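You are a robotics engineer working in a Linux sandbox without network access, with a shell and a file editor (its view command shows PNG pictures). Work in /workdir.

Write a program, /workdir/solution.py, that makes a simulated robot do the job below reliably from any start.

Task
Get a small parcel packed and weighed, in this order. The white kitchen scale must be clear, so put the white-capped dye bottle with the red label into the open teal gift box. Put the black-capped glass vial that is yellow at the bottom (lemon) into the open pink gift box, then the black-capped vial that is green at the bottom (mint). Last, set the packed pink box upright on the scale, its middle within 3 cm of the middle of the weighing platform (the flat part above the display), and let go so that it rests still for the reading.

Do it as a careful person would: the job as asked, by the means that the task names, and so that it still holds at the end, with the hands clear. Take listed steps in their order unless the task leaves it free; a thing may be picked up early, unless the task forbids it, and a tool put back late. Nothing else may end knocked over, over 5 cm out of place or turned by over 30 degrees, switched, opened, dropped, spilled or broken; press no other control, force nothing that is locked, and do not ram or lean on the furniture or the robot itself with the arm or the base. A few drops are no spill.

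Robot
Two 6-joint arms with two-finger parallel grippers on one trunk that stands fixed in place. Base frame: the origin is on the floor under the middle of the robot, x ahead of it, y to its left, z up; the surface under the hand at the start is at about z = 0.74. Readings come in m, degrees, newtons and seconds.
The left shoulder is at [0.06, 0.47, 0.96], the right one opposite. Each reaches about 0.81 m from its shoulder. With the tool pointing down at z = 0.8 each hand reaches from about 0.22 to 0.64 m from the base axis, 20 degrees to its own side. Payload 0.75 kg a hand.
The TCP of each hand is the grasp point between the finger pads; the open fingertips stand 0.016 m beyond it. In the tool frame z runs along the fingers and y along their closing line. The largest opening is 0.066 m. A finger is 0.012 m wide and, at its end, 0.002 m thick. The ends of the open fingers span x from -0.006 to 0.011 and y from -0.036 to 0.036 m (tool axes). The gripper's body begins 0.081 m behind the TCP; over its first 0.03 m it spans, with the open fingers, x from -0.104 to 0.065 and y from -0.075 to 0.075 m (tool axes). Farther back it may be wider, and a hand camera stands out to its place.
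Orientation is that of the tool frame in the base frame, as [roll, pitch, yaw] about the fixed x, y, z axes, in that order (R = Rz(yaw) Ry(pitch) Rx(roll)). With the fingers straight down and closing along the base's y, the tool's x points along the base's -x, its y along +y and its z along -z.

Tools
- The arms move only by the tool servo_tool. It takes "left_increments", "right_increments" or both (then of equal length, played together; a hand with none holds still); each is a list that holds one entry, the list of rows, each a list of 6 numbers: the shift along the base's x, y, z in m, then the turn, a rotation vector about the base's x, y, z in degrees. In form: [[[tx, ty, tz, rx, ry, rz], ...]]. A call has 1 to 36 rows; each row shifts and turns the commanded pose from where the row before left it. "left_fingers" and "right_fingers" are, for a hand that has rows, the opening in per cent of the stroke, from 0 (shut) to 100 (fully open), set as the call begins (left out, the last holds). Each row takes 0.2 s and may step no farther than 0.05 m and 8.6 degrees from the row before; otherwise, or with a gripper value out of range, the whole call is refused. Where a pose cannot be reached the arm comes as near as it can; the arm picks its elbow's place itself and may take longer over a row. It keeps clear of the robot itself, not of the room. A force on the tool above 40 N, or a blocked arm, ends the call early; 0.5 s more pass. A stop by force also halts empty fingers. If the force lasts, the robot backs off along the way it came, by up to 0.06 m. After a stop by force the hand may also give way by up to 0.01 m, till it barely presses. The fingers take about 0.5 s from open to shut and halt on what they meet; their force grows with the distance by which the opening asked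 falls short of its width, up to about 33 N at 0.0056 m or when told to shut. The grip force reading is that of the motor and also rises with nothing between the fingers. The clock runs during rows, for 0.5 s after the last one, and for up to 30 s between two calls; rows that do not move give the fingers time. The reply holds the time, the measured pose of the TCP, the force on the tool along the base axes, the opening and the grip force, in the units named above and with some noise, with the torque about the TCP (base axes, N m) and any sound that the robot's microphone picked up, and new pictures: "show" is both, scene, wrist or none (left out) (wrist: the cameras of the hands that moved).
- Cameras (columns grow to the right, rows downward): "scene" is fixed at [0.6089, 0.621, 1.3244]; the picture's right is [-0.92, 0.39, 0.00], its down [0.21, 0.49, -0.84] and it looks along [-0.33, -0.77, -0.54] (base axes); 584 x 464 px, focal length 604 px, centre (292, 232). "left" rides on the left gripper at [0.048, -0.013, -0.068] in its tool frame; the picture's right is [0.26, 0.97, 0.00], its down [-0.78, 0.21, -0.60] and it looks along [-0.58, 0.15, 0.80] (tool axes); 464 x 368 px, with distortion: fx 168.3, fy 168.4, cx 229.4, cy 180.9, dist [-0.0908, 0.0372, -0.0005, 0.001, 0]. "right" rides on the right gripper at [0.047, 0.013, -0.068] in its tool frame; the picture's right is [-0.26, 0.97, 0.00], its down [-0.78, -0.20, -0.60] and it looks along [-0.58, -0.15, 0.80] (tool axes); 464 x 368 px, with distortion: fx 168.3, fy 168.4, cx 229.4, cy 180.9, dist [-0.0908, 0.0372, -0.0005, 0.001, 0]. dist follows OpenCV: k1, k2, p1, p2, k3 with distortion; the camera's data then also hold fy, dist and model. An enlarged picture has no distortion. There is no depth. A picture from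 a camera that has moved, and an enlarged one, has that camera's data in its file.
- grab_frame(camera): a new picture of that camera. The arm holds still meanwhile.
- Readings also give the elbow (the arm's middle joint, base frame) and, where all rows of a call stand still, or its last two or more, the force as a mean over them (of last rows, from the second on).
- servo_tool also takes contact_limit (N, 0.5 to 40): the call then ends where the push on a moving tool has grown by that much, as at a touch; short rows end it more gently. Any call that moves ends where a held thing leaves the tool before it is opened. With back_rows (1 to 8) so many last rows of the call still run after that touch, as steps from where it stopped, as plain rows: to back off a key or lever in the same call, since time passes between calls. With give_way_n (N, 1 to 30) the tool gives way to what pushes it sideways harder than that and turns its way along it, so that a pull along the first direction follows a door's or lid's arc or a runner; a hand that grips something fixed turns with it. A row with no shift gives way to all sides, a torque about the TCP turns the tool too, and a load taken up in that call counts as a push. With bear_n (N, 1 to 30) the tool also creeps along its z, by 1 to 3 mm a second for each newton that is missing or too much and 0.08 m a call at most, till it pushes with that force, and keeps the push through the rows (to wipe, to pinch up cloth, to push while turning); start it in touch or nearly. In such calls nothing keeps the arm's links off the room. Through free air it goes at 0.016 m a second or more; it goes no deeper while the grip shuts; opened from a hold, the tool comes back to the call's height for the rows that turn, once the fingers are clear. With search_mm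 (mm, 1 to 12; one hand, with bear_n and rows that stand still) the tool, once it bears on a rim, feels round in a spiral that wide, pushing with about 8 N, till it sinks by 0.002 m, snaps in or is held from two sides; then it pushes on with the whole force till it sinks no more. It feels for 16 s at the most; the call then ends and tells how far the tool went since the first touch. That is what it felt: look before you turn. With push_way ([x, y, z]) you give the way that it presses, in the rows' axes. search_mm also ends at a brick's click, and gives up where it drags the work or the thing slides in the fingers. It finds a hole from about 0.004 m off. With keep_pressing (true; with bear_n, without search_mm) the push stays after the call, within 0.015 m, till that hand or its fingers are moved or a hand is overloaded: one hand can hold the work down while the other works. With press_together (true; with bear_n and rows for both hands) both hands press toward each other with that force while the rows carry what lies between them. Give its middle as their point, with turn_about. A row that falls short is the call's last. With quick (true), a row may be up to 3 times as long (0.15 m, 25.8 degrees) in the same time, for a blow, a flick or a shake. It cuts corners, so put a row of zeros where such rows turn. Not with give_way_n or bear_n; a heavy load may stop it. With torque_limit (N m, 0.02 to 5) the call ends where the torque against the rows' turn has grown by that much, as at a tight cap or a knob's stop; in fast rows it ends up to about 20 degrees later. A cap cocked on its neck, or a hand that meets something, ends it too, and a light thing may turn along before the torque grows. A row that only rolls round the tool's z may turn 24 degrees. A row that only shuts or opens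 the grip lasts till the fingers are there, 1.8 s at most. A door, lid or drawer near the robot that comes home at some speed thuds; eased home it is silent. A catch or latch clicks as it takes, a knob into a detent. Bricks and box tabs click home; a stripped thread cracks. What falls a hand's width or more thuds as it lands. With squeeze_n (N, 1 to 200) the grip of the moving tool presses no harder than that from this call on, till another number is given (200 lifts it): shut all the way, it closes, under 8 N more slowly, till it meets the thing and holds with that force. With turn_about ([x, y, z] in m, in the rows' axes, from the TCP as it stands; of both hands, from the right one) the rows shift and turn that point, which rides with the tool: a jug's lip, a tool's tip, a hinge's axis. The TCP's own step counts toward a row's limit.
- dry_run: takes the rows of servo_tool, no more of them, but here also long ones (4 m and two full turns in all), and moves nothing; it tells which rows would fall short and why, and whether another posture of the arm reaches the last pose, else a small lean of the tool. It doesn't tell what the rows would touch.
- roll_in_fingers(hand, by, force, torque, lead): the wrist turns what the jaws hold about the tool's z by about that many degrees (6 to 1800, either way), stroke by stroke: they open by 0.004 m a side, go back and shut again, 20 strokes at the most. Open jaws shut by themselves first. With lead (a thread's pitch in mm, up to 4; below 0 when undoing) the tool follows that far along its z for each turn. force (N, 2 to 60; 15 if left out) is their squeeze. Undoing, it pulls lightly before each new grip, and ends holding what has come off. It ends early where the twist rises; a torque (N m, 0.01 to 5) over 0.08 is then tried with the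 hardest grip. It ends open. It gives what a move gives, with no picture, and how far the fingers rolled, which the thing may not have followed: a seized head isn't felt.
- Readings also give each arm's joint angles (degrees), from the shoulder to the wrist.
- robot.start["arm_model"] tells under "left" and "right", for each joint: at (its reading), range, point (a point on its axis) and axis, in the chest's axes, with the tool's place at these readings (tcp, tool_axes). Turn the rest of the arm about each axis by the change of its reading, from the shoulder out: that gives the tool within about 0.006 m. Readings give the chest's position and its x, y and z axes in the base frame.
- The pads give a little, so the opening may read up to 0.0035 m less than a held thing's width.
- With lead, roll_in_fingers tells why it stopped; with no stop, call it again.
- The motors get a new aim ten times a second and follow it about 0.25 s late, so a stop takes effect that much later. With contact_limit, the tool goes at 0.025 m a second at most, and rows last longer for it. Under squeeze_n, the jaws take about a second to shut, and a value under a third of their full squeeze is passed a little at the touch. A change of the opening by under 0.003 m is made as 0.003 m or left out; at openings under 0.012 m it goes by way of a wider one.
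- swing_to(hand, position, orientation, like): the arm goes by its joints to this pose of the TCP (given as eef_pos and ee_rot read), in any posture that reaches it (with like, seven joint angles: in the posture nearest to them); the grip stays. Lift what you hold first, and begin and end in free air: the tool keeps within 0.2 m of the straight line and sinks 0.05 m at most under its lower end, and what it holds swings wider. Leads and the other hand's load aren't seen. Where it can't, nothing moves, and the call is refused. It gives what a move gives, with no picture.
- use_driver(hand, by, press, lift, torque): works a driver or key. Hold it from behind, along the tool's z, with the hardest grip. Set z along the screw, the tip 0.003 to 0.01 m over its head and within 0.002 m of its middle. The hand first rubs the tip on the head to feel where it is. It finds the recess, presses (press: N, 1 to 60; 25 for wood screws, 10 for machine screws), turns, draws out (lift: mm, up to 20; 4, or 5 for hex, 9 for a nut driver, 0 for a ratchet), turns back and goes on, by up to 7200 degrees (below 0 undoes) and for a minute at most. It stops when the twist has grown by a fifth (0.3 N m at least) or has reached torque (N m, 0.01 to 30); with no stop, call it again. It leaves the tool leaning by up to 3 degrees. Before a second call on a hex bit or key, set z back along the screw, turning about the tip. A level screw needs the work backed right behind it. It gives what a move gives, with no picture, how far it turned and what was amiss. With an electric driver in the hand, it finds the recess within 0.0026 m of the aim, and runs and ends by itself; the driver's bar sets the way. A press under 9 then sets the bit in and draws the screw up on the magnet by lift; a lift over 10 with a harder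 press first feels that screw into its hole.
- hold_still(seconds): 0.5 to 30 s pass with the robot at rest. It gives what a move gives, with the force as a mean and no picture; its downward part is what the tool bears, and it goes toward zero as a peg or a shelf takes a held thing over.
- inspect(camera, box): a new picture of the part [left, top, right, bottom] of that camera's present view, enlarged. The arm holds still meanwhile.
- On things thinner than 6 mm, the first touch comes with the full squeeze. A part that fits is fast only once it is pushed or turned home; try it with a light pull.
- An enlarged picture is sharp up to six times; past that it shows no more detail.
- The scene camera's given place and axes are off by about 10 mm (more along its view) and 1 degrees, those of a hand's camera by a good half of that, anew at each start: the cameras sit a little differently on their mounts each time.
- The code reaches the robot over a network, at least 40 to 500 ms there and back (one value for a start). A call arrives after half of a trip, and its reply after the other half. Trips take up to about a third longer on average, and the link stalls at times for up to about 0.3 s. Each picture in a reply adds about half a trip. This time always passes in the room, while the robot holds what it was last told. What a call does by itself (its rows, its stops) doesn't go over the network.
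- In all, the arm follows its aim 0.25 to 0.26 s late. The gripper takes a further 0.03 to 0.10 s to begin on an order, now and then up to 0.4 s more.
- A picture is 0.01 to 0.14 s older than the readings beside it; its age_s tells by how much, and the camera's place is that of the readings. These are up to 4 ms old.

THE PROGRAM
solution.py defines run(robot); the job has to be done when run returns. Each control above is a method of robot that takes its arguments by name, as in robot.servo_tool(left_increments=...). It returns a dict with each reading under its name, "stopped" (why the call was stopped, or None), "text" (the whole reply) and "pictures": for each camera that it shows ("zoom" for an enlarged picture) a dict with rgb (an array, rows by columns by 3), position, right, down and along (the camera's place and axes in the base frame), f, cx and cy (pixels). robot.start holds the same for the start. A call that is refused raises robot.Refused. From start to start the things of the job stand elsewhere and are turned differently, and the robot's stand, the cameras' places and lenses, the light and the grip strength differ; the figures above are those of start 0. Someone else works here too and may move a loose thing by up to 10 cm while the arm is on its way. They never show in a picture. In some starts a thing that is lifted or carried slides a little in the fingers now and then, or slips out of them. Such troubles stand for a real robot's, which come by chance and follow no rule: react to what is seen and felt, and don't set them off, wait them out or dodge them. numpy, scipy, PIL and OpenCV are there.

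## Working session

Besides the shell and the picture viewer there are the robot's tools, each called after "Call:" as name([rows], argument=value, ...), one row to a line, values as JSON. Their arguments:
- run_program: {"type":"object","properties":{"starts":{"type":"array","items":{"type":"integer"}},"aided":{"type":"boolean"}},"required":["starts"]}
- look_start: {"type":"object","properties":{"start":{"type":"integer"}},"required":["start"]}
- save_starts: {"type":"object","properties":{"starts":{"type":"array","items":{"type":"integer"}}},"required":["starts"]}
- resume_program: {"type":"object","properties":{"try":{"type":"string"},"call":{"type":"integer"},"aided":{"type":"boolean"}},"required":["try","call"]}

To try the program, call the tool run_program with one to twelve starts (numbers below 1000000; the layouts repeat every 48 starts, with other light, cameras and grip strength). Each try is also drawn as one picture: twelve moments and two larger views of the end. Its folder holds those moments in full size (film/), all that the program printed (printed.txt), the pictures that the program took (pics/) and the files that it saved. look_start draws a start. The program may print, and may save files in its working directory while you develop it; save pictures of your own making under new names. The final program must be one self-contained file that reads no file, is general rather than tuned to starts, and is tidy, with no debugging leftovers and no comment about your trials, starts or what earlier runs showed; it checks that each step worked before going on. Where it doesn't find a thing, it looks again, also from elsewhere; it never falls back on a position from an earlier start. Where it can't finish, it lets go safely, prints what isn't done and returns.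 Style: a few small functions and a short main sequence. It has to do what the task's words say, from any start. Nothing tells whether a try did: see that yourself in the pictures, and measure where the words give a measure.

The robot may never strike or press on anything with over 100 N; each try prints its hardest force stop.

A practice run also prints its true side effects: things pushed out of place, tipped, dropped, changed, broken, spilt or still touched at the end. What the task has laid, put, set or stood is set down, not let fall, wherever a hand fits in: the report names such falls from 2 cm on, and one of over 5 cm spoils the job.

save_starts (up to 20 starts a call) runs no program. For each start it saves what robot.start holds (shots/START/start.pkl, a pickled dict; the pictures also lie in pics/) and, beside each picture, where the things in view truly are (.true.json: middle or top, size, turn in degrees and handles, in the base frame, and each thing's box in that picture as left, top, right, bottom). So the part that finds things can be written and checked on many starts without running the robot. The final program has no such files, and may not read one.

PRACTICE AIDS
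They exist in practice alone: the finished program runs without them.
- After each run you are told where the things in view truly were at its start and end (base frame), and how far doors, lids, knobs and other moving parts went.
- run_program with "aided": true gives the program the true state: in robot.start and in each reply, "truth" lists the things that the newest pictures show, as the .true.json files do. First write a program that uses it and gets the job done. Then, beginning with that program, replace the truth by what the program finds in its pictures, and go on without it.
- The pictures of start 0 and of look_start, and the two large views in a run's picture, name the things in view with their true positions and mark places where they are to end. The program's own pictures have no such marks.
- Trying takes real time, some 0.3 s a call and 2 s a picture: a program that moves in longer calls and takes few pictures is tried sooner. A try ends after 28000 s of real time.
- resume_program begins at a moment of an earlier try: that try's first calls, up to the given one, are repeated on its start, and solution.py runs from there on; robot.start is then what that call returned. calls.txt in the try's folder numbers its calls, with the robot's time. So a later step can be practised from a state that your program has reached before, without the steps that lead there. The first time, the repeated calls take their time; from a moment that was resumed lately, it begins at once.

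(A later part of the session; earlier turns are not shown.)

```bash
cd /workdir && cat build.sh && wc -l final.py && sed -n 1,420p final.py
```

```text
#!/bin/sh
cd /workdir && cat final.py tail.py > solution.py && python3 -m py_compile solution.py && echo built
1171 final.py
"""Packs a parcel and sets it on the kitchen scale.

Things are found by fitting their outlines to the edges in a picture. Each of them is then moved in the
same way: plan a grip and a place with room for the hand, close in by eye, carry, set down by touch, check.
"""
from contextlib import suppress
from dataclasses import dataclass
from functools import cache, partial

import cv2
import numpy as np
from scipy.spatial.transform import Rotation

UP = np.array([0.0, 0.0, 1.0])
TABLE = 0.74
WORK_MIDDLE, WORK_HALF = np.array([0.49, 0.0, TABLE]), np.array([0.3, 0.42])
NEARBY, BOX_FLOOR = np.array([0.12, 0.12]), np.array([0.05, 0.05])
STAND_FRONT, STAND_TOP = 0.18, 0.83
TRAVEL_HEIGHT = 0.94
TILTS = range(0, 49, 4)
TRIES, RETAKES = 10, 3

STROKE = 0.066
ARM_LENGTH, HAND_LENGTH = 0.606, 0.2
EASY_STRETCH, FULL_STRETCH = 0.566, 0.58
PAD = np.array([0.003, 0.0, 0.008])
LENS = np.array([0.048, 0.0, -0.068])
# A finger's cross-sections in the tool frame: z, lowest x, highest x, thickness.
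FINGER = np.array([[16, -2, 8, 3], [-20, -16, 16, 18], [-32, -21, 18, 21], [-46, -28, 27, 23], [-68, -24, 20, 23]]) / 1000
# Opposite corners of the rail, the top plate, the camera and the housing.
HAND_BLOCKS = np.array([[[-25, -75, -72], [15, 75, -72]], [[-35, -50, -92], [30, 50, -92]],
                        [[39, -25, -90], [62, 25, -70]], [[-102, -21, -95], [-62, 21, -95]]]) / 1000

PINK, TEAL, PALE, WHITE, DARK, GLASS, UNRED, ANY = range(8)


class Setback(Exception):
    """Something went wrong that a new try may put right."""


class Impasse(Exception):
    """The job can't go on."""


# ---------------------------------------------------------------- geometry

def turn(axis, degrees):
    return Rotation.from_rotvec(np.multiply(axis, degrees), degrees=True).as_matrix()


def twist(start, end):
    """The rotation vector, in degrees, that turns one orientation into another."""
    return Rotation.from_matrix(end @ start.T).as_rotvec(degrees=True)


def length(v):
    return np.linalg.norm(v, axis=-1)


def unit(v):
    return v / (length(v)[..., None] + 1e-12)


def level(v):
    return v * [1.0, 1.0, 0.0]


def bearing(v):
    return np.degrees(np.arctan2(v[..., 1], v[..., 0]))


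def ramp(v, zero, one):
    return np.clip((v - zero) / (one - zero), 0, 1)


def grid(low, high, step):
    ticks = [np.linspace(a, b, int(np.ceil(abs(b - a) / step - 1e-6)) + 1) for a, b in zip(low, high)]
    return np.stack(np.meshgrid(*ticks), -1).reshape(-1, 3)


def ring(radius, height, angles):
    angles = np.asarray(angles, float)
    return np.c_[radius * np.cos(angles), radius * np.sin(angles), np.full(len(angles), height)]


def tool_axes(heading, tilt, bank=0):
    """Fingers down, leaning by tilt toward the heading and by bank to its side."""
    return turn(UP, heading) @ turn([1, 0, 0], bank) @ turn([0, -1, 0], tilt) @ np.diag([-1.0, 1.0, -1.0])


def heading_of(R):
    return bearing(R[:, 1]) - 90


def pinch(value, fine, limit):
    """A cost that starts where a value stops being fine, and is 1 at its limit."""
    return np.maximum((value - fine) / (limit - fine), 0) ** 4


@dataclass
class Pose:
    p: np.ndarray
    R: np.ndarray

    def out(self, points):
        return np.asarray(points) @ self.R.T + self.p

    def into(self, points):
        return (np.asarray(points) - self.p) @ self.R

    def __mul__(self, other):
        return Pose(self.out(other.p), self.R @ other.R)

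    def inverse(self):
        return Pose(-self.p @ self.R, self.R.T)

    def shifted(self, by):
        return Pose(self.p + by, self.R)

    def at_height(self, z):
        return self.shifted((z - self.p[2]) * UP)

    def plumb(self):
        """The same place and heading of a tool, with the fingers straight down."""
        return Pose(self.p, tool_axes(heading_of(self.R), 0))

    def backed_off(self):
        """A pose at travel height from which the hand's camera sees where the fingers will be."""
        return self.shifted(self.R[:, 2] * (TRAVEL_HEIGHT - self.p[2]) / min(self.R[2, 2], -0.8)).at_height(TRAVEL_HEIGHT)


# ---------------------------------------------------------------- pictures

def colour_cast(picture):
    """The tint of a picture's grey surfaces, as a factor for each channel."""
    rgb = cv2.blur(picture["rgb"], (3, 3)).reshape(-1, 3) + 6.0
    tint = rgb / rgb[:, 1:2]
    grey = (length(np.log(tint)) < 0.25) & (rgb[:, 1] > 70) & (rgb.max(1) < 245)
    return np.median(tint[grey], 0) if grey.mean() > 0.02 else np.ones(3)


class View:
    """A picture with its corrected camera, and a map for each kind of surface."""

    def __init__(self, picture, correction, cast):
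        self.picture = picture
        self.eye = correction.out(picture["position"])
        self.axes = np.array([picture["right"], picture["down"], picture["along"]]) @ correction.R.T
        self.rgb = (cv2.GaussianBlur(picture["rgb"].astype(np.float32), (0, 0), 0.8) + 6) / cast.astype(np.float32)
        r, g, b = np.moveaxis(self.rgb, 2, 0)
        warm, blue, light = np.log(r / g), np.log(b / g), np.maximum(r, g)
        pink = ramp(warm, .2, .35) * ramp(warm, 1.2, .9) * ramp(blue + .08 * warm, .06, .14) * ramp(light, 30, 45)
        teal = ramp(warm, -.2, -.45) * ramp(abs(blue), .4, .25)
        grey = ramp(np.hypot(warm, blue), .5, .25)
        self.tone = np.sqrt(self.rgb)
        self.maps = np.stack([pink - teal, teal - pink, grey * ramp(light, 25, 45), grey * ramp(light, 60, 100),
                              -1.5 * np.log(light), -1.5 * np.log(np.maximum(r - .8 * g, 0) + 12), -3 * warm, np.log(g)], -1)
        self.clear = np.zeros(r.shape, np.uint8)
        self.uncover()

    def uncover(self):
        self.clear[2:-2, 2:-2] = 1

    def cover(self, points):
        """Marks what lies behind the hull of these points as hidden."""
        points = points[unit(points - self.eye) @ self.axes[2] > 0.35]
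        if len(points) > 2:
            hull = cv2.convexHull(self.project(points).astype(np.int32))
            cv2.fillConvexPoly(self.clear, hull, 0)
            cv2.polylines(self.clear, [hull], True, 0, 5)

    def project(self, points):
        c = self.picture
        q = (np.asarray(points) - self.eye) @ self.axes.T
        x, y = np.moveaxis(np.clip(q[..., :2] / np.maximum(q[..., 2:], 1e-4), -4, 4), -1, 0)
        if "dist" in c:
            k1, k2, p1, p2, _ = c["dist"]
            rr = x * x + y * y
            k = 1 + rr * (k1 + rr * k2)
            x, y = x * k + 2 * p1 * x * y + p2 * (rr + 2 * x * x), y * k + p1 * (rr + 2 * y * y) + 2 * p2 * x * y
        return np.stack([c["cx"] + c["f"] * x, c["cy"] + c.get("fy", c["f"]) * y], -1) - 0.5

    def pixels_per_metre(self, points):
        return self.picture["f"] / np.maximum((points - self.eye) @ self.axes[2], 0.6 * length(points - self.eye))

    def index(self, uv):
        h, w = self.clear.shape
        return np.clip(uv[..., 1] + .5, 0, h - 1).astype(int), np.clip(uv[..., 0] + .5, 0, w - 1).astype(int)

    def colours(self, points):
        """The colours at those of the points that can be seen, or None if they are too few."""
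        at = self.index(self.project(points))
        seen = self.clear[at] > 0
        return self.rgb[at][seen] if seen.mean() > 0.3 else None

    def colour(self, points):
        colours = self.colours(points)
        return None if colours is None else np.median(colours, 0)

    def across(self, edges, pose):
        """Middles of the projected segments, and unit normals toward the surface that they bound."""
        a, b = self.project(pose.out(edges[:, :3])), self.project(pose.out(edges[:, 3:6]))
        along = unit(b - a)
        return (a + b) / 2, np.stack([along[..., 1], -along[..., 0]], -1)

    def contrast(self, uv, step, kind):
        """How much more a surface shows just inside than just outside, and whether both places can be seen."""
        inner, outer = self.index(uv + step), self.index(uv - step)
        seen = self.clear[inner] & self.clear[outer]
        more = np.clip(self.maps[inner + (kind,)] - self.maps[outer + (kind,)], -1, 1) * seen
        return np.where(kind == ANY, abs(more), more), seen


def path(points, kind):
    """Segments along the points; seen from the camera, the surface `kind` lies on their left."""
    return np.c_[points[:-1], points[1:], np.full(len(points) - 1, kind)]


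def line(a, b, kind, n):
    return path(np.linspace(a, b, n + 1), kind)


def best_place(view, edges, places, R, margin):
    """The score and the pose of the place at which these edges agree best with the picture."""
    uv, normal = view.across(edges, Pose(places[:, None], R))
    width = np.maximum(margin * view.pixels_per_metre(Pose(places.mean(0), R).out(edges[:, :3])), 1.5)
    contrast, seen = view.contrast(uv, normal * width[:, None], edges[:, 6].astype(int))
    score = contrast.sum(1) / (0.5 * seen.sum(1) + 0.5 * len(edges))
    return score.max(), Pose(places[score.argmax()], R)


def find_edges(view, edges, pose, reach, width):
    """For each segment: the nearest fitting edge in the picture, its normal, its strength, and whether it's in view."""
    uv, normal = view.across(edges, pose)
    offsets = np.linspace(-1, 1, 2 * int(2 * min(reach.max(), 40)) + 1)
    probe = uv[:, None] + offsets[:, None] * (normal * reach[:, None])[:, None]
    kind = edges[:, 6:].astype(int)
    step = (normal * width[:, None])[:, None]
    fits, seen = view.contrast(probe, step, kind)
    pale_on_pale = (kind == PALE) * view.maps[view.index(probe + step) + (PALE,)]
    fits = np.maximum(fits, seen * np.where(kind == ANY, 1, 0.35 * pale_on_pale))
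    inner, outer = (cv2.remap(view.tone, (probe + side * normal[:, None]).astype(np.float32), None, cv2.INTER_LINEAR)
                    for side in (1, -1))
    sharp = length(inner - outer)
    best = np.arange(len(edges)), (sharp * ramp(fits, 0.1, 0.5) * (1 - 0.5 * offsets ** 2)).argmax(1)
    return probe[best], normal, ramp(sharp[best], 0.25, 0.8) * ramp(fits[best], 0.15, 0.5), seen[:, len(offsets) // 2]


@dataclass
class Fit:
    pose: Pose
    match: float
    seen: float
    spread: np.ndarray
    marks: bool | None = None  # whether the thing's own marks show; None where they are out of sight

    @property
    def worth(self):
        return self.match * np.sqrt(self.seen)


def refine(view, outline, start, slack, reach):
    """Moves a pose till the outline lies on the picture's edges. slack: likely shifts (m) and turns (degrees)."""
    def moved(x):
        return Pose(start.p + x[:3] * slack[:3], turn(x[3:], slack[3:]) @ start.R)

    x = np.zeros(6)
    for stage in range(6):
        edges = outline(moved(x).into(view.eye))
        zoom = np.maximum(view.pixels_per_metre(moved(x).out(edges[:, :3])), view.pixels_per_metre(start.p))
        span = np.geomspace(np.maximum(reach * zoom, 3.0), 2.5, 6)[stage]
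        target, normal, strength, seen = find_edges(view, edges, moved(x), span, np.maximum(0.3 * reach * zoom, 2.0))
        for _ in range(3):
            miss, *nudged = (((target - view.across(edges, moved(x + d))[0]) * normal).sum(1)
                             for d in 1e-3 * np.eye(7, 6, -1))
            slope = (miss - nudged) / 1e-3
            weighted = slope * strength / (1 + (miss / (0.35 * span)) ** 2) ** 2 / (1 + 0.2 * span) ** 2
            doubt = np.linalg.inv(weighted @ slope.T + np.eye(6))
            x = x + doubt @ (weighted @ miss - x)
    match = (strength * seen * ramp(abs(miss) / np.maximum(0.0006 * zoom, 1), 2.0, 1.0)).sum() / max(seen.sum(), 1)
    return Fit(moved(x), match, seen.mean(), np.sqrt(np.diag(doubt)) * slack)


# ---------------------------------------------------------------- things

class Thing:
    """A thing's frame has its origin in the middle of its foot. pose is where it was last seen."""
    margin, slack = 0.008, np.array([0.012, 0.012, 0.006, 1.5, 1.5, 8])

    def __init__(self, name):
        self.name, self.pose, self.contents = name, None, []
        self.fallen = False

    def seen_at(self, pose):
        self.pose = pose

    def middle(self, pose=None):
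        return (pose or self.pose).out(self.height / 2 * UP)

    def core(self, pose=None):
        """The middle, and a point near the top."""
        return (pose or self.pose).out(np.outer([0.5, 0.88], self.height * UP))

    def stance(self, R):
        """The resting pose nearest to an orientation, from the point on the ground under the thing's middle."""
        return Pose(np.zeros(3), turn(UP, bearing(R[:, 0])))

    def look_alikes(self, pose):
        """The pose and, if the thing is hard to tell from that, the one with its ends swapped."""
        swapped = Pose(pose.p + 2 * level(self.middle(pose) - pose.p), turn(UP, 180) @ pose.R)
        return [pose, swapped] if isinstance(self, Scale) or lying(pose.R) else [pose]

    def searches(self):
        """Sets of stances in which to look for the thing, each with the margin (m) by which its edges may be off."""
        yield [self.stance(turn(UP, angle)) for angle in range(0, self.symmetry, 10)], self.margin

    def inset(self, points):
        """How far inside the thing's footprint the points lie."""
        beyond = abs(self.pose.into(points)[..., :2]) - self.half
        return -length(np.maximum(beyond, 0)) - np.minimum(beyond.max(-1), 0)

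    def aside(self, points):
        return -self.inset(points)

    def distance(self, points, hollow):
        """How far the points are from the thing or, if it's hollow, from its walls; below zero within them."""
        aside, above = self.aside(points), self.pose.into(points)[..., 2] - self.height
        if hollow:  # steeper near a wall, which is thinner than the hand's points are apart
            aside = np.minimum(abs(aside), 3 * abs(aside) - 0.012)
        return np.hypot(np.maximum(aside, 0), np.maximum(above, 0)) + np.minimum(np.maximum(aside, above), 0)

    def grasp(self, point, R):
        """The tool's pose for a grip at a point of the thing, with the fingertips kept off the ground."""
        tool = Pose(self.pose.out(point) - R @ PAD, R)
        spare = tool.out(hand_points(self.opening))[:, 2].min() - self.pose.out(self.surface())[:, 2].min()
        return tool.shifted(max(0.003 - spare, 0) * UP)


class Scale(Thing):
    """Its x axis points away from the display."""
    half, height = np.array([0.11, 0.085]), 0.018
    pan, button = np.array([0.018, 0.0, 0.018]), np.array([-0.086, -0.055, 0.0])
    symmetry = 180

    def outline(self, eye):
        (x, y), z, c = self.half, self.height, 0.015
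        sides = [([x, c - y], [x, y - c]), ([x - c, y], [c - x, y]), ([-x, y - c], [-x, c - y]), ([c - x, -y], [x - c, -y])]
        facing = np.array([eye[0] - x, eye[1] - y, -eye[0] - x, -eye[1] - y]) > 0
        rim = [line([*a, z - 0.005 * near], [*b, z - 0.005 * near], WHITE, 14) for (a, b), near in zip(sides, facing)]
        button = path(ring(0.009, z, np.linspace(0, 2 * np.pi, 11)) + self.button, DARK)
        display = [line([-0.074, -0.027, z], [-0.074, 0.027, z], DARK, 5), line([-0.097, 0.027, z], [-0.097, -0.027, z], DARK, 5)]
        return np.vstack(rim + display + [button])

    def shows(self, view, pose):
        """Whether the button and the display, as far as they are in sight, are dark on a white top."""
        angles, strip = np.arange(12) * np.pi / 6, grid([0, -0.022, 0], [0.008, 0.022, 0], 0.004)
        marks = [(ring(0.005, 0, angles) + self.button, ring(0.014, 0, angles) + self.button, 0.75),
                 (strip - [0.087, 0, 0], strip - [0.068, 0, 0], 0.92)]
        verdicts = []
        for mark, beside, darker in marks:
            mark, beside = (view.colour(pose.out(part + self.height * UP)) for part in (mark, beside))
            if mark is not None and beside is not None:
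                verdicts.append(mark[0] < darker * beside[0] and beside[0] < 1.5 * beside[1])
        return all(verdicts) if verdicts else None

    def spots(self):
        return self.pose.out([self.pan]), 0.0

    def bears(self, box):
        """Whether the box stands upright on the middle of the platform."""
        return length(level(box.pose.p - self.pose.out(self.pan))) < 0.018 and box.pose.R[2, 2] > 0.99


class Box(Thing):
    half, height, floor = np.array([0.0655, 0.0655]), 0.097, 0.004
    corners = half[0] * np.array([[1, -1, 0], [1, 1, 0], [-1, 1, 0], [-1, -1, 0]])
    walls = list(zip(corners, np.roll(corners, -1, 0)))
    symmetry = 90
    width, opening = 0.002, 0.034
    pace, droop = 0.007, 0.012

    def __init__(self, name, colour):
        super().__init__(name)
        self.colour = colour

    def seen_at(self, pose):
        """Takes the box to have turned as little as its looks allow, and its contents to have gone along."""
        if self.pose:
            quarters = round(bearing(self.pose.R.T @ pose.R[:, 0]) / 90)
            pose = Pose(pose.p, pose.R @ turn(UP, -90 * quarters))
        for thing in self.contents:
            thing.pose = pose * self.pose.inverse() * thing.pose
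        self.pose = pose

    def outline(self, eye):
        facing = np.array([eye[0], eye[1], -eye[0], -eye[1]]) > self.half[0] + 0.06 * (eye[2] - self.height)
        top, parts = self.height * UP, []
        for i, (a, b) in enumerate(self.walls):
            parts.append(line(a + top, b + top, PALE, 14))
            if facing[i]:
                parts += [line(b + top, a + top, self.colour, 6), line(a, b, self.colour, 6)]
                if not facing[i - 1]:
                    parts.append(line(a + top, a, self.colour, 6))
                if not facing[(i + 1) % 4]:
                    parts.append(line(b, b + top, self.colour, 6))
        return np.vstack(parts)

    def shows(self, view, pose):
        """Whether the outer walls have the box's colour."""
        eye = pose.into(view.eye)
        points = [a + (b - a) * along + height * UP for a, b in self.walls if unit(eye - a) @ unit(a + b) > 0.12
                  for along in (0.12, 0.22, 0.32, 0.68, 0.78, 0.88) for height in (0.025, 0.05, 0.075)]
        at = view.index(view.project(pose.out(np.reshape(points, (-1, 3)))))
        if view.clear[at].sum() > 7:
            return bool(np.average(view.maps[at + (self.colour,)] > 0.3, weights=view.clear[at]) > 0.4)

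    def surface(self):
        return np.vstack([np.linspace(a, b, 10) + z * UP for a, b in self.walls for z in (0, self.height)])

    def screens(self, eye, point):
```

```bash
cd /workdir && sed -n 420,800p final.py
```

```text
    def screens(self, eye, point):
        """The walls whose planes lie between the eye and a point."""
        eye, point = self.pose.into([eye, point])
        return [self.pose.out(grid(a, b + self.height * UP, 0.015)) for a, b in self.walls
                if ((eye - a) @ (a + b)) * ((point - a) @ (a + b)) < 0]

    def grips(self):
        """Sets of like grips, each as a point in the thing's frame, the tool's orientation and a cost."""
        for a, b in self.walls:
            point, along = (a + b) / 2 + (self.height - 0.013) * UP, bearing(self.pose.R @ (b - a))
            yield from ([(point, tool_axes(along + back, tilt), 0)] for back in (0, 180) for tilt in TILTS)

    def spots(self):
        """Places on the floor, and a cost that keeps them a little off the middle, so that a second thing has room."""
        spots = grid([-0.032, -0.032, self.floor], [0.032, 0.032, self.floor], 0.008)
        return self.pose.out(spots), 0.1 * ((length(level(spots)) - 0.02) / 0.02) ** 2

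    def bears(self, thing):
        return self.inset(thing.middle()) > 0.004


def lying(R):
    return R[2, 2] < 0.8


class Flask(Thing):
    """A thing that is round about its z axis; it stands, or lies on its side.

    sides: radius, lower and upper height, surface and number of segments of each straight part of the outline.
    arcs: radius, height, surface, on which side that lies (1: above), whether the thing ends there, and segments.
    """
    margin, slack = 0.002, np.array([0.008, 0.008, 0.004, 1.5, 1.5, 8])
    pace, droop = 0.02, 0.0

    def stance(self, R):
        if not lying(R):
            return Pose(np.zeros(3), np.eye(3))
        R = turn(UP, bearing(R[:, 2])) @ turn([0, 1, 0], 90)
        return Pose(self.radius * UP - self.height / 2 * R[:, 2], R)

    def searches(self):
        yield [self.stance(np.eye(3))], self.margin
        yield [self.stance(turn(UP, angle) @ turn([0, 1, 0], 90)) for angle in range(0, 360, 15)], 1.6 * self.margin

    def outline(self, eye):
        toward, away = np.arctan2(eye[1], eye[0]), length(level(eye))
        parts = []
        for r, low, high, kind, n in self.sides:
            if away > 1.5 * r:
                a, b = ring(r, 0, toward + np.arccos(r / away) * np.array([1, -1]))
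                parts += [line(a + low * UP, a + high * UP, kind, n), line(b + high * UP, b + low * UP, kind, n)]
        for r, h, kind, way, at_end, n in self.arcs:
            if at_end and (eye[2] - h) * way < 0:
                parts.append(path(ring(r, h, toward + np.pi + np.linspace(-1.5, 1.5, n + 3) * -way), kind))
            else:
                parts.append(path(ring(r, h, toward + np.linspace(-1.2, 1.2, n + 1) * way), kind))
        return np.vstack(parts)

    def aside(self, points):
        q = self.pose.into(points)
        return np.maximum(length(level(q)) - self.radius, -q[..., 2])

    def surface(self):
        return np.vstack([ring(self.radius, z, np.arange(12) * np.pi / 6) for z in np.linspace(0, self.height, 4)])

    def band(self, view, pose, radius, low, high):
        """Points on the side that faces the camera, between two heights."""
        angles = np.radians(bearing(pose.into(view.eye)) + np.linspace(-55, 55, 11))
        return pose.out(np.vstack([ring(radius, z, angles) for z in np.linspace(low, high, 8)]))

    def grips(self):
        """By the cap if it stands, else across the body; with the very fingertips where the hand can't get deeper."""
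        if lying(self.pose.R):
            middle, along = 0.42 * self.height * UP, bearing(self.pose.R[:, 2])
            points = [(middle, 0), (middle + 0.005 * UP @ self.pose.R, 0.4)]
            yield from ([(point, tool_axes(along + back + skew, tilt, bank), cost + pinch(abs(skew), 0, 40) + pinch(abs(bank), 0, 22))
                         for point, cost in points for skew in range(-30, 31, 10) for bank in range(-18, 19, 6)]
                        for back in (0, 180) for tilt in range(-24, 41, 8))
        else:
            yield from ([(self.grip_height * UP, tool_axes(heading, tilt), 0) for heading in range(0, 360, 12)] for tilt in TILTS)


class Vial(Flask):
    radius, height, grip_height = 0.0105, 0.059, 0.0515
    width, opening = 0.018, 0.044
    sides = [(.0105, .002, .038, ANY, 7), (.009, .047, .058, GLASS, 5)]
    arcs = [(.0105, .001, ANY, 1, True, 6), (.009, .0465, DARK, 1, False, 10), (.0088, .059, GLASS, -1, True, 10)]

    def __init__(self, name, yellow):
        super().__init__(name)
        self.yellow = yellow

    def shows(self, view, pose):
        """Whether the cap is darker than the shoulder, which doesn't show from straight above."""
        shoulder, cap = (view.colour(self.band(view, pose, *band)) for band in ((.0105, .027, .034), (.009, .049, .056)))
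        if shoulder is not None and cap is not None and unit(pose.into(view.eye))[2] < 0.96:
            return bool(cap[1] < 0.8 * shoulder[1])

    def labelled(self, view, pose, on_table):
        """Whether the label has this vial's colour. Standing on pale ground, the glass mirrors too much of that to tell."""
        label = view.colours(self.band(view, pose, .0105, .003, .022))
        if label is None:
            return None
        red, _, blue = np.percentile(label / label[:, 1:2], 10, axis=0)
        if on_table:
            return bool(blue < 0.5) == self.yellow
        return not lying(pose.R) or (bool(blue < 0.68) == self.yellow and bool(red + blue < 1.88))


class Bottle(Flask):
    radius, height, grip_height = 0.0155, 0.0775, 0.067
    width, opening = 0.023, 0.052
    sides = [(.0156, .008, .04, ANY, 4), (.014, .044, .049, DARK, 3), (.0115, .06, .076, ANY, 3)]
    arcs = [(.0157, .0132, UNRED, 1, False, 6), (.0143, .042, DARK, 1, False, 12),
            (.0115, .058, DARK, -1, False, 12), (.0112, .0775, ANY, -1, True, 6)]

    def shows(self, view, pose):
        """Whether a white cap sits on a dark shoulder."""
        shoulder, cap = (view.colour(self.band(view, pose, *band)) for band in ((.014, .0445, .047), (.0115, .061, .072)))
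        if shoulder is not None and cap is not None:
            return bool(cap[1] > 1.4 * shoulder[1] and cap[0] < 1.5 * cap[1])

    def labelled(self, view, pose, on_table):
        """Whether the label's stripe is redder than the cap; on pale ground its colour is washed out."""
        stripe, cap = (view.colour(self.band(view, pose, *band)) for band in ((.0157, .009, .012), (.0115, .061, .072)))
        if stripe is not None:
            return not on_table or bool(stripe[0] / stripe[2] > cap[0] / cap[2])


# ---------------------------------------------------------------- cameras and hands

def finger_sections(gap, side):
    return np.array([[[x, side * (gap / 2 + y), z] for x in (x0, x1) for y in (0, thick)] for z, x0, x1, thick in FINGER])


@cache
def hand_points(gap):
    """Points on those parts of the hand that may come near a thing, in the tool frame."""
    depths = np.arange(-0.068, 0.0161, 0.007)
    x0, x1, thick = (np.interp(depths, FINGER[::-1, 0], FINGER[::-1, i]) for i in (1, 2, 3))
    fingers = [grid([a, side * gap / 2, z], [b, side * (gap / 2 + t), z], 0.014)
               for z, a, b, t in zip(depths, x0, x1, thick) for side in (1, -1)]
    return np.vstack(fingers + [grid(low, high, 0.011) for low, high in HAND_BLOCKS])


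class Camera:
    def __init__(self, robot, name):
        self.robot, self.name = robot, name
        self.offset = np.zeros(3)
        self.cast = colour_cast(robot.start["pictures"][name])
        self.doubt = 2.5

    def view_of(self, picture):
        return View(picture, self.correction(), self.cast)

    def view(self):
        return self.view_of(self.robot.grab_frame(camera=self.name)["pictures"][self.name])

    def close_up(self, view, point):
        """An enlarged picture of what the view shows round a point."""
        size = np.array(view.clear.shape[::-1])
        part = size * np.clip(0.14 * view.pixels_per_metre(point) / size[1], 0.17, 0.5)
        corner = np.clip(view.project(point) - part / 2, 0, size - part)
        box = [int(v) for v in (*corner, *(corner + part))]
        return self.view_of(self.robot.inspect(camera=self.name, box=box)["pictures"]["zoom"])


class SceneCamera(Camera):
    def __init__(self, robot, hands):
        super().__init__(robot, "scene")
        self.hands = hands

    def correction(self):
        return Pose(self.offset, np.eye(3))

    def screens(self):
        return [part for hand in self.hands for part in hand.screens() + hand.arm()]


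class Hand(Camera):
    """An arm with its gripper and its camera. load is what it holds, hold that thing's pose in the tool frame."""

    def __init__(self, robot, name, side):
        super().__init__(robot, name)
        self.reading = robot.start
        self.shoulder = np.array([0.06, 0.47 * side, 0.96])
        self.rest = Pose(np.array([0.2, 0.4 * side, 1.0]), tool_axes(0, 0))
        self.lookouts = [Pose(np.array([x, y * side, z]), tool_axes(-heading * side, tilt)) for x, y, z, heading, tilt in
                         ((0.33, 0.16, 0.98, 30, 12), (0.22, 0.2, 0.98, 10, 0), (0.28, 0.06, 0.98, 60, 15), (0.48, 0.24, 0.98, 70, 15))]
        self.lean, self.rise = np.zeros(3), 0.0
        self.load = self.hold = self.taken_at = None
        self.measure_mount()

    def read_pose(self):
        R = Rotation.from_euler("xyz", self.reading[self.name + "_ee_rot"], degrees=True).as_matrix()
        return Pose(np.array(self.reading[self.name + "_eef_pos"]), R)

    def gap(self):
        return self.reading[self.name + "_finger_gap"]

    def support(self):
        return self.reading[self.name + "_ft_force"][2]

    def pose(self):
        """The read pose, corrected by the lean and the rise that the arm shows in its own plane."""
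        read = self.read_pose()
        lean = turn(UP, bearing(read.p - self.shoulder)) @ self.lean
        return Pose(read.p + self.rise * UP, turn(lean, 1) @ read.R)

    def correction(self):
        return self.pose() * Pose(self.offset, np.eye(3)) * self.read_pose().inverse()

    def screens(self):
        """Sets of points whose hulls hold the fingers and a flask between them."""
        tool = self.pose()
        sections = [finger_sections(self.gap(), side) for side in (1, -1)]
        parts = [tool.out(np.linspace(a, b, 4).reshape(-1, 3)) for s in sections for a, b in zip(s, s[1:])]
        if isinstance(self.load, Flask):
            parts.append(self.load.pose.out(self.load.surface() * [1.2, 1.2, 1]))
        return parts

    def arm(self):
        """Sets of points whose hulls hold the rest of the hand and the arm."""
        tool, cube = self.pose(), grid([-0.03] * 3, [0.03] * 3, 0.06)
        joints = [tool.out(-0.1 * UP), tool.out(-HAND_LENGTH * UP), self.reading[self.name + "_elbow"], self.shoulder]
        blocks = np.vstack([grid(low, high - 0.02 * UP, 0.2) for low, high in HAND_BLOCKS])
        return [tool.out(blocks)] + [np.vstack([a + cube, b + cube]) for a, b in zip(joints, joints[1:])]

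    def measure_mount(self):
        """Finds where the camera sits on the hand from how the open fingers show in its picture."""
        view, tool = self.view_of(self.reading["pictures"][self.name]), self.pose()
        corners = np.array([[15.6, 17.6, -20], [8, 3, 16], [8, 0, 16], [-1.3, 0, 16], [-17.8, 4.4, -30]]) / 1000 + [0, STROKE / 2, 0]
        pairs, mirror = ((0, 1, 16), (2, 3, 6), (3, 4, 16)), [1, -1, 1]
        edges = np.vstack([line(corners[a], corners[b], DARK, n) for a, b, n in pairs]
                          + [line(corners[b] * mirror, corners[a] * mirror, DARK, n) for a, b, n in pairs])
        _, rough = best_place(view, edges, tool.out(grid([-0.015] * 3, [0.015] * 3, 0.0015)), tool.R, 0.001)
        fit = refine(view, lambda eye: edges, rough, np.array([.003, .003, .003, .3, .3, .3]), 0.002)
        self.offset = -tool.into(fit.pose.p) if fit.match > 0.5 else np.zeros(3)

    def measure_lean(self, fits):
        """Finds the arm's lean and rise from things that stand upright on the table."""
        tool, rows, misses = self.pose(), [], []
        for fit in fits:
            (x, y, _), axis = fit.pose.p - tool.p, fit.pose.R[:, 2]
            doubt = np.hypot([*np.radians(fit.spread[3:5]), fit.spread[2]], [0.01, 0.01, 0.002])
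            rows.append(np.array([[1, 0, 0], [0, 1, 0], [y, -x, 1]]) / doubt[:, None])
            misses.append(np.array([axis[1], -axis[0], TABLE - fit.pose.p[2]]) / doubt)
        about_x, about_y, rise = np.linalg.lstsq(np.vstack(rows), np.hstack(misses), rcond=None)[0]
        self.lean = self.lean + np.degrees([about_x, about_y, 0]) @ turn(UP, bearing(tool.p - self.shoulder))
        self.rise += rise
        self.doubt = 1

    def range_to(self, thing):
        return length(level(thing.pose.p - self.pose().p))

    def lookouts_over(self, point):
        """Poses from which the camera looks down on a point from its left and from its right."""
        way = level(point - self.shoulder)
        place = level(self.shoulder) + unit(way) * min(length(way), 0.62) + 0.8 * UP
        return [Pose(place, tool_axes(bearing(way) + swing, 14)).backed_off() for swing in (-50, 50)]

    def posture(self, p, R):
        """How far the arm is stretched (m), its wrist bent and its hand turned out of the arm's plane (degrees)."""
        wrist = p - HAND_LENGTH * R[:, 2] - self.shoulder
        stretch = length(wrist)
        pitch = np.arcsin(wrist[..., 2] / stretch) - np.arccos(np.minimum(stretch / ARM_LENGTH, 1))
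        bend = np.degrees(np.arcsin(np.sin(pitch) * (unit(level(wrist)) @ R[:, 2]) - np.cos(pitch) * R[2, 2]))
        return stretch, bend, abs((heading_of(R) - bearing(wrist) + 180) % 360 - 180)

    def within_reach(self, goal):
        """The goal, leaned outward as far as the arm needs to get there."""
        hinge = unit(np.cross(goal.p - self.shoulder, UP))
        limit = np.interp(goal.p[2], [0.86, 0.9], [FULL_STRETCH, EASY_STRETCH])
        leaned = [turn(hinge, lean) @ goal.R for lean in range(45)]
        return Pose(goal.p, next((R for R in leaned if self.posture(goal.p, R)[0] < limit), leaned[-1]))

    def step(self, shift=np.zeros(3), rotation=np.zeros(3), gap=None):
        """One move that eases in and out, at a pace that suits the load."""
        rows = np.ceil(max(length(shift), length(rotation) / 170) / (self.load.pace if self.load else 0.03))
        time = np.linspace(0, 1, int(np.clip(rows, 1, 36)) + 1)
        shares = np.diff(3 * time ** 2 - 2 * time ** 3)
        orders = {self.name + "_increments": [np.outer(shares, np.r_[shift, rotation]).tolist()]}
        if gap is not None:
            orders[self.name + "_fingers"] = 100 * gap / STROKE
        self.reading = self.robot.servo_tool(**orders)
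        if self.load:
            self.load.pose = self.pose() * self.hold
            if not self.holds(self.load):
                lost, self.load = self.load, None
                lost.fallen = True
                raise Setback(f"the {lost.name} has slipped out")
        if self.reading["stopped"]:
            raise Setback(f"the {self.name} hand was stopped: {self.reading['stopped']}")

    def go(self, goal, near):
        """Moves to a pose in free air, making up for the arm's lag."""
        goal = self.within_reach(goal)
        for _ in range(6):
            now = self.pose()
            shift, rotation = goal.p - now.p, twist(now.R, goal.R)
            if length(level(shift)) < near and -0.025 < shift[2] < 0.012 and length(rotation) < 4:
                return
            self.step(shift, rotation)
        if length(goal.p - self.pose().p) > near + 0.02:
            raise Setback(f"the {self.name} hand doesn't get to its place")

    def sink(self, goal, near):
        """Moves down to a pose. It never goes back up, which would turn the friction in the joints round."""
        goal = self.within_reach(goal)
        for _ in range(7):
            now = self.pose()
            shift, rotation = goal.p - now.p, twist(now.R, goal.R)
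            if length(level(shift)) < near and shift[2] > -near and length(rotation) < 3:
                return
            shift[2] = min(shift[2] + (0.002 if shift[2] < -0.012 else 0), 0)
            self.step(shift, rotation)
            if self.support() > 16:
                if self.pose().p[2] > goal.p[2] + 0.006:
                    raise Setback(f"something is in the way of the {self.name} hand")
                return

    def lift(self, height):
        """Moves straight up till the hand is at least that high."""
        goal = self.within_reach(self.pose().at_height(height + 0.008))
        for slack in (0.02, 0.004, 0.004, 0.004, 0.004):
            now = self.pose()
            if now.p[2] > height - 0.013:
                return
            self.step(((goal.p - now.p)[2] + slack) * UP, twist(now.R, goal.R))

    def travel(self, goal, height=TRAVEL_HEIGHT, near=0.015):
        """Goes up to that height and over to a pose; a wide turn goes by way of the wrist's middle position."""
        self.lift(height)
        now = self.pose()
        if length(twist(now.R, goal.R)) > 100:
            middle = (now.p + goal.p) / 2
            self.go(Pose(middle, turn(UP, bearing(middle - self.shoulder) - heading_of(now.R)) @ now.R), 0.03)
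        self.go(goal, near)

    def holds(self, thing):
        return max(thing.width - 0.006, 0.0007) < self.gap() < thing.width + 0.012

    def grip(self, thing, point):
        """Shuts the fingers, which bring the thing's point and its axis into the plane between them."""
        self.step(gap=0)
        if not self.holds(thing):
            self.step(gap=thing.opening)
            raise Setback(f"the grip missed the {thing.name}")
        self.taken_at = self.pose()
        seen = self.taken_at.inverse() * thing.pose
        R = Rotation.align_vectors(seen.R[:, 2] * [1, 0, 1], seen.R[:, 2])[0].as_matrix() @ seen.R
        self.load, self.hold = thing, Pose(seen.out(point) * [1, 0, 1] - R @ point, R)

    def touch_down(self, goal):
        """Lowers the load in short steps till something bears it; higher than expected, that takes more proof."""
        self.sink(goal.shifted((0.013 + self.load.droop) * UP), 0.005)
        stalls = 0
        for _ in range(25):
            before = self.pose().p[2]
            self.step(-0.003 * UP)
            # Till the arm pushes down, it's only the friction in its joints that holds it up.
            stalls = stalls + 1 if before - self.pose().p[2] < 0.001 and self.support() > 4 else 0
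            if stalls and (before < goal.p[2] + 0.003 or self.support() + 2 * stalls > 17):
                return
        raise Setback(f"nothing bears the {self.load.name}")

    def release(self):
        thing, self.load = self.load, None
        thing.fallen = False
        self.step(gap=thing.opening)

    def withdraw(self):
        """Puts back what the hand still holds, and rises."""
        if self.load:
            self.travel(self.taken_at.at_height(TRAVEL_HEIGHT), near=0.008)
            self.touch_down(self.taken_at)
            self.release()
        self.lift(TRAVEL_HEIGHT)


# ---------------------------------------------------------------- the work place
```

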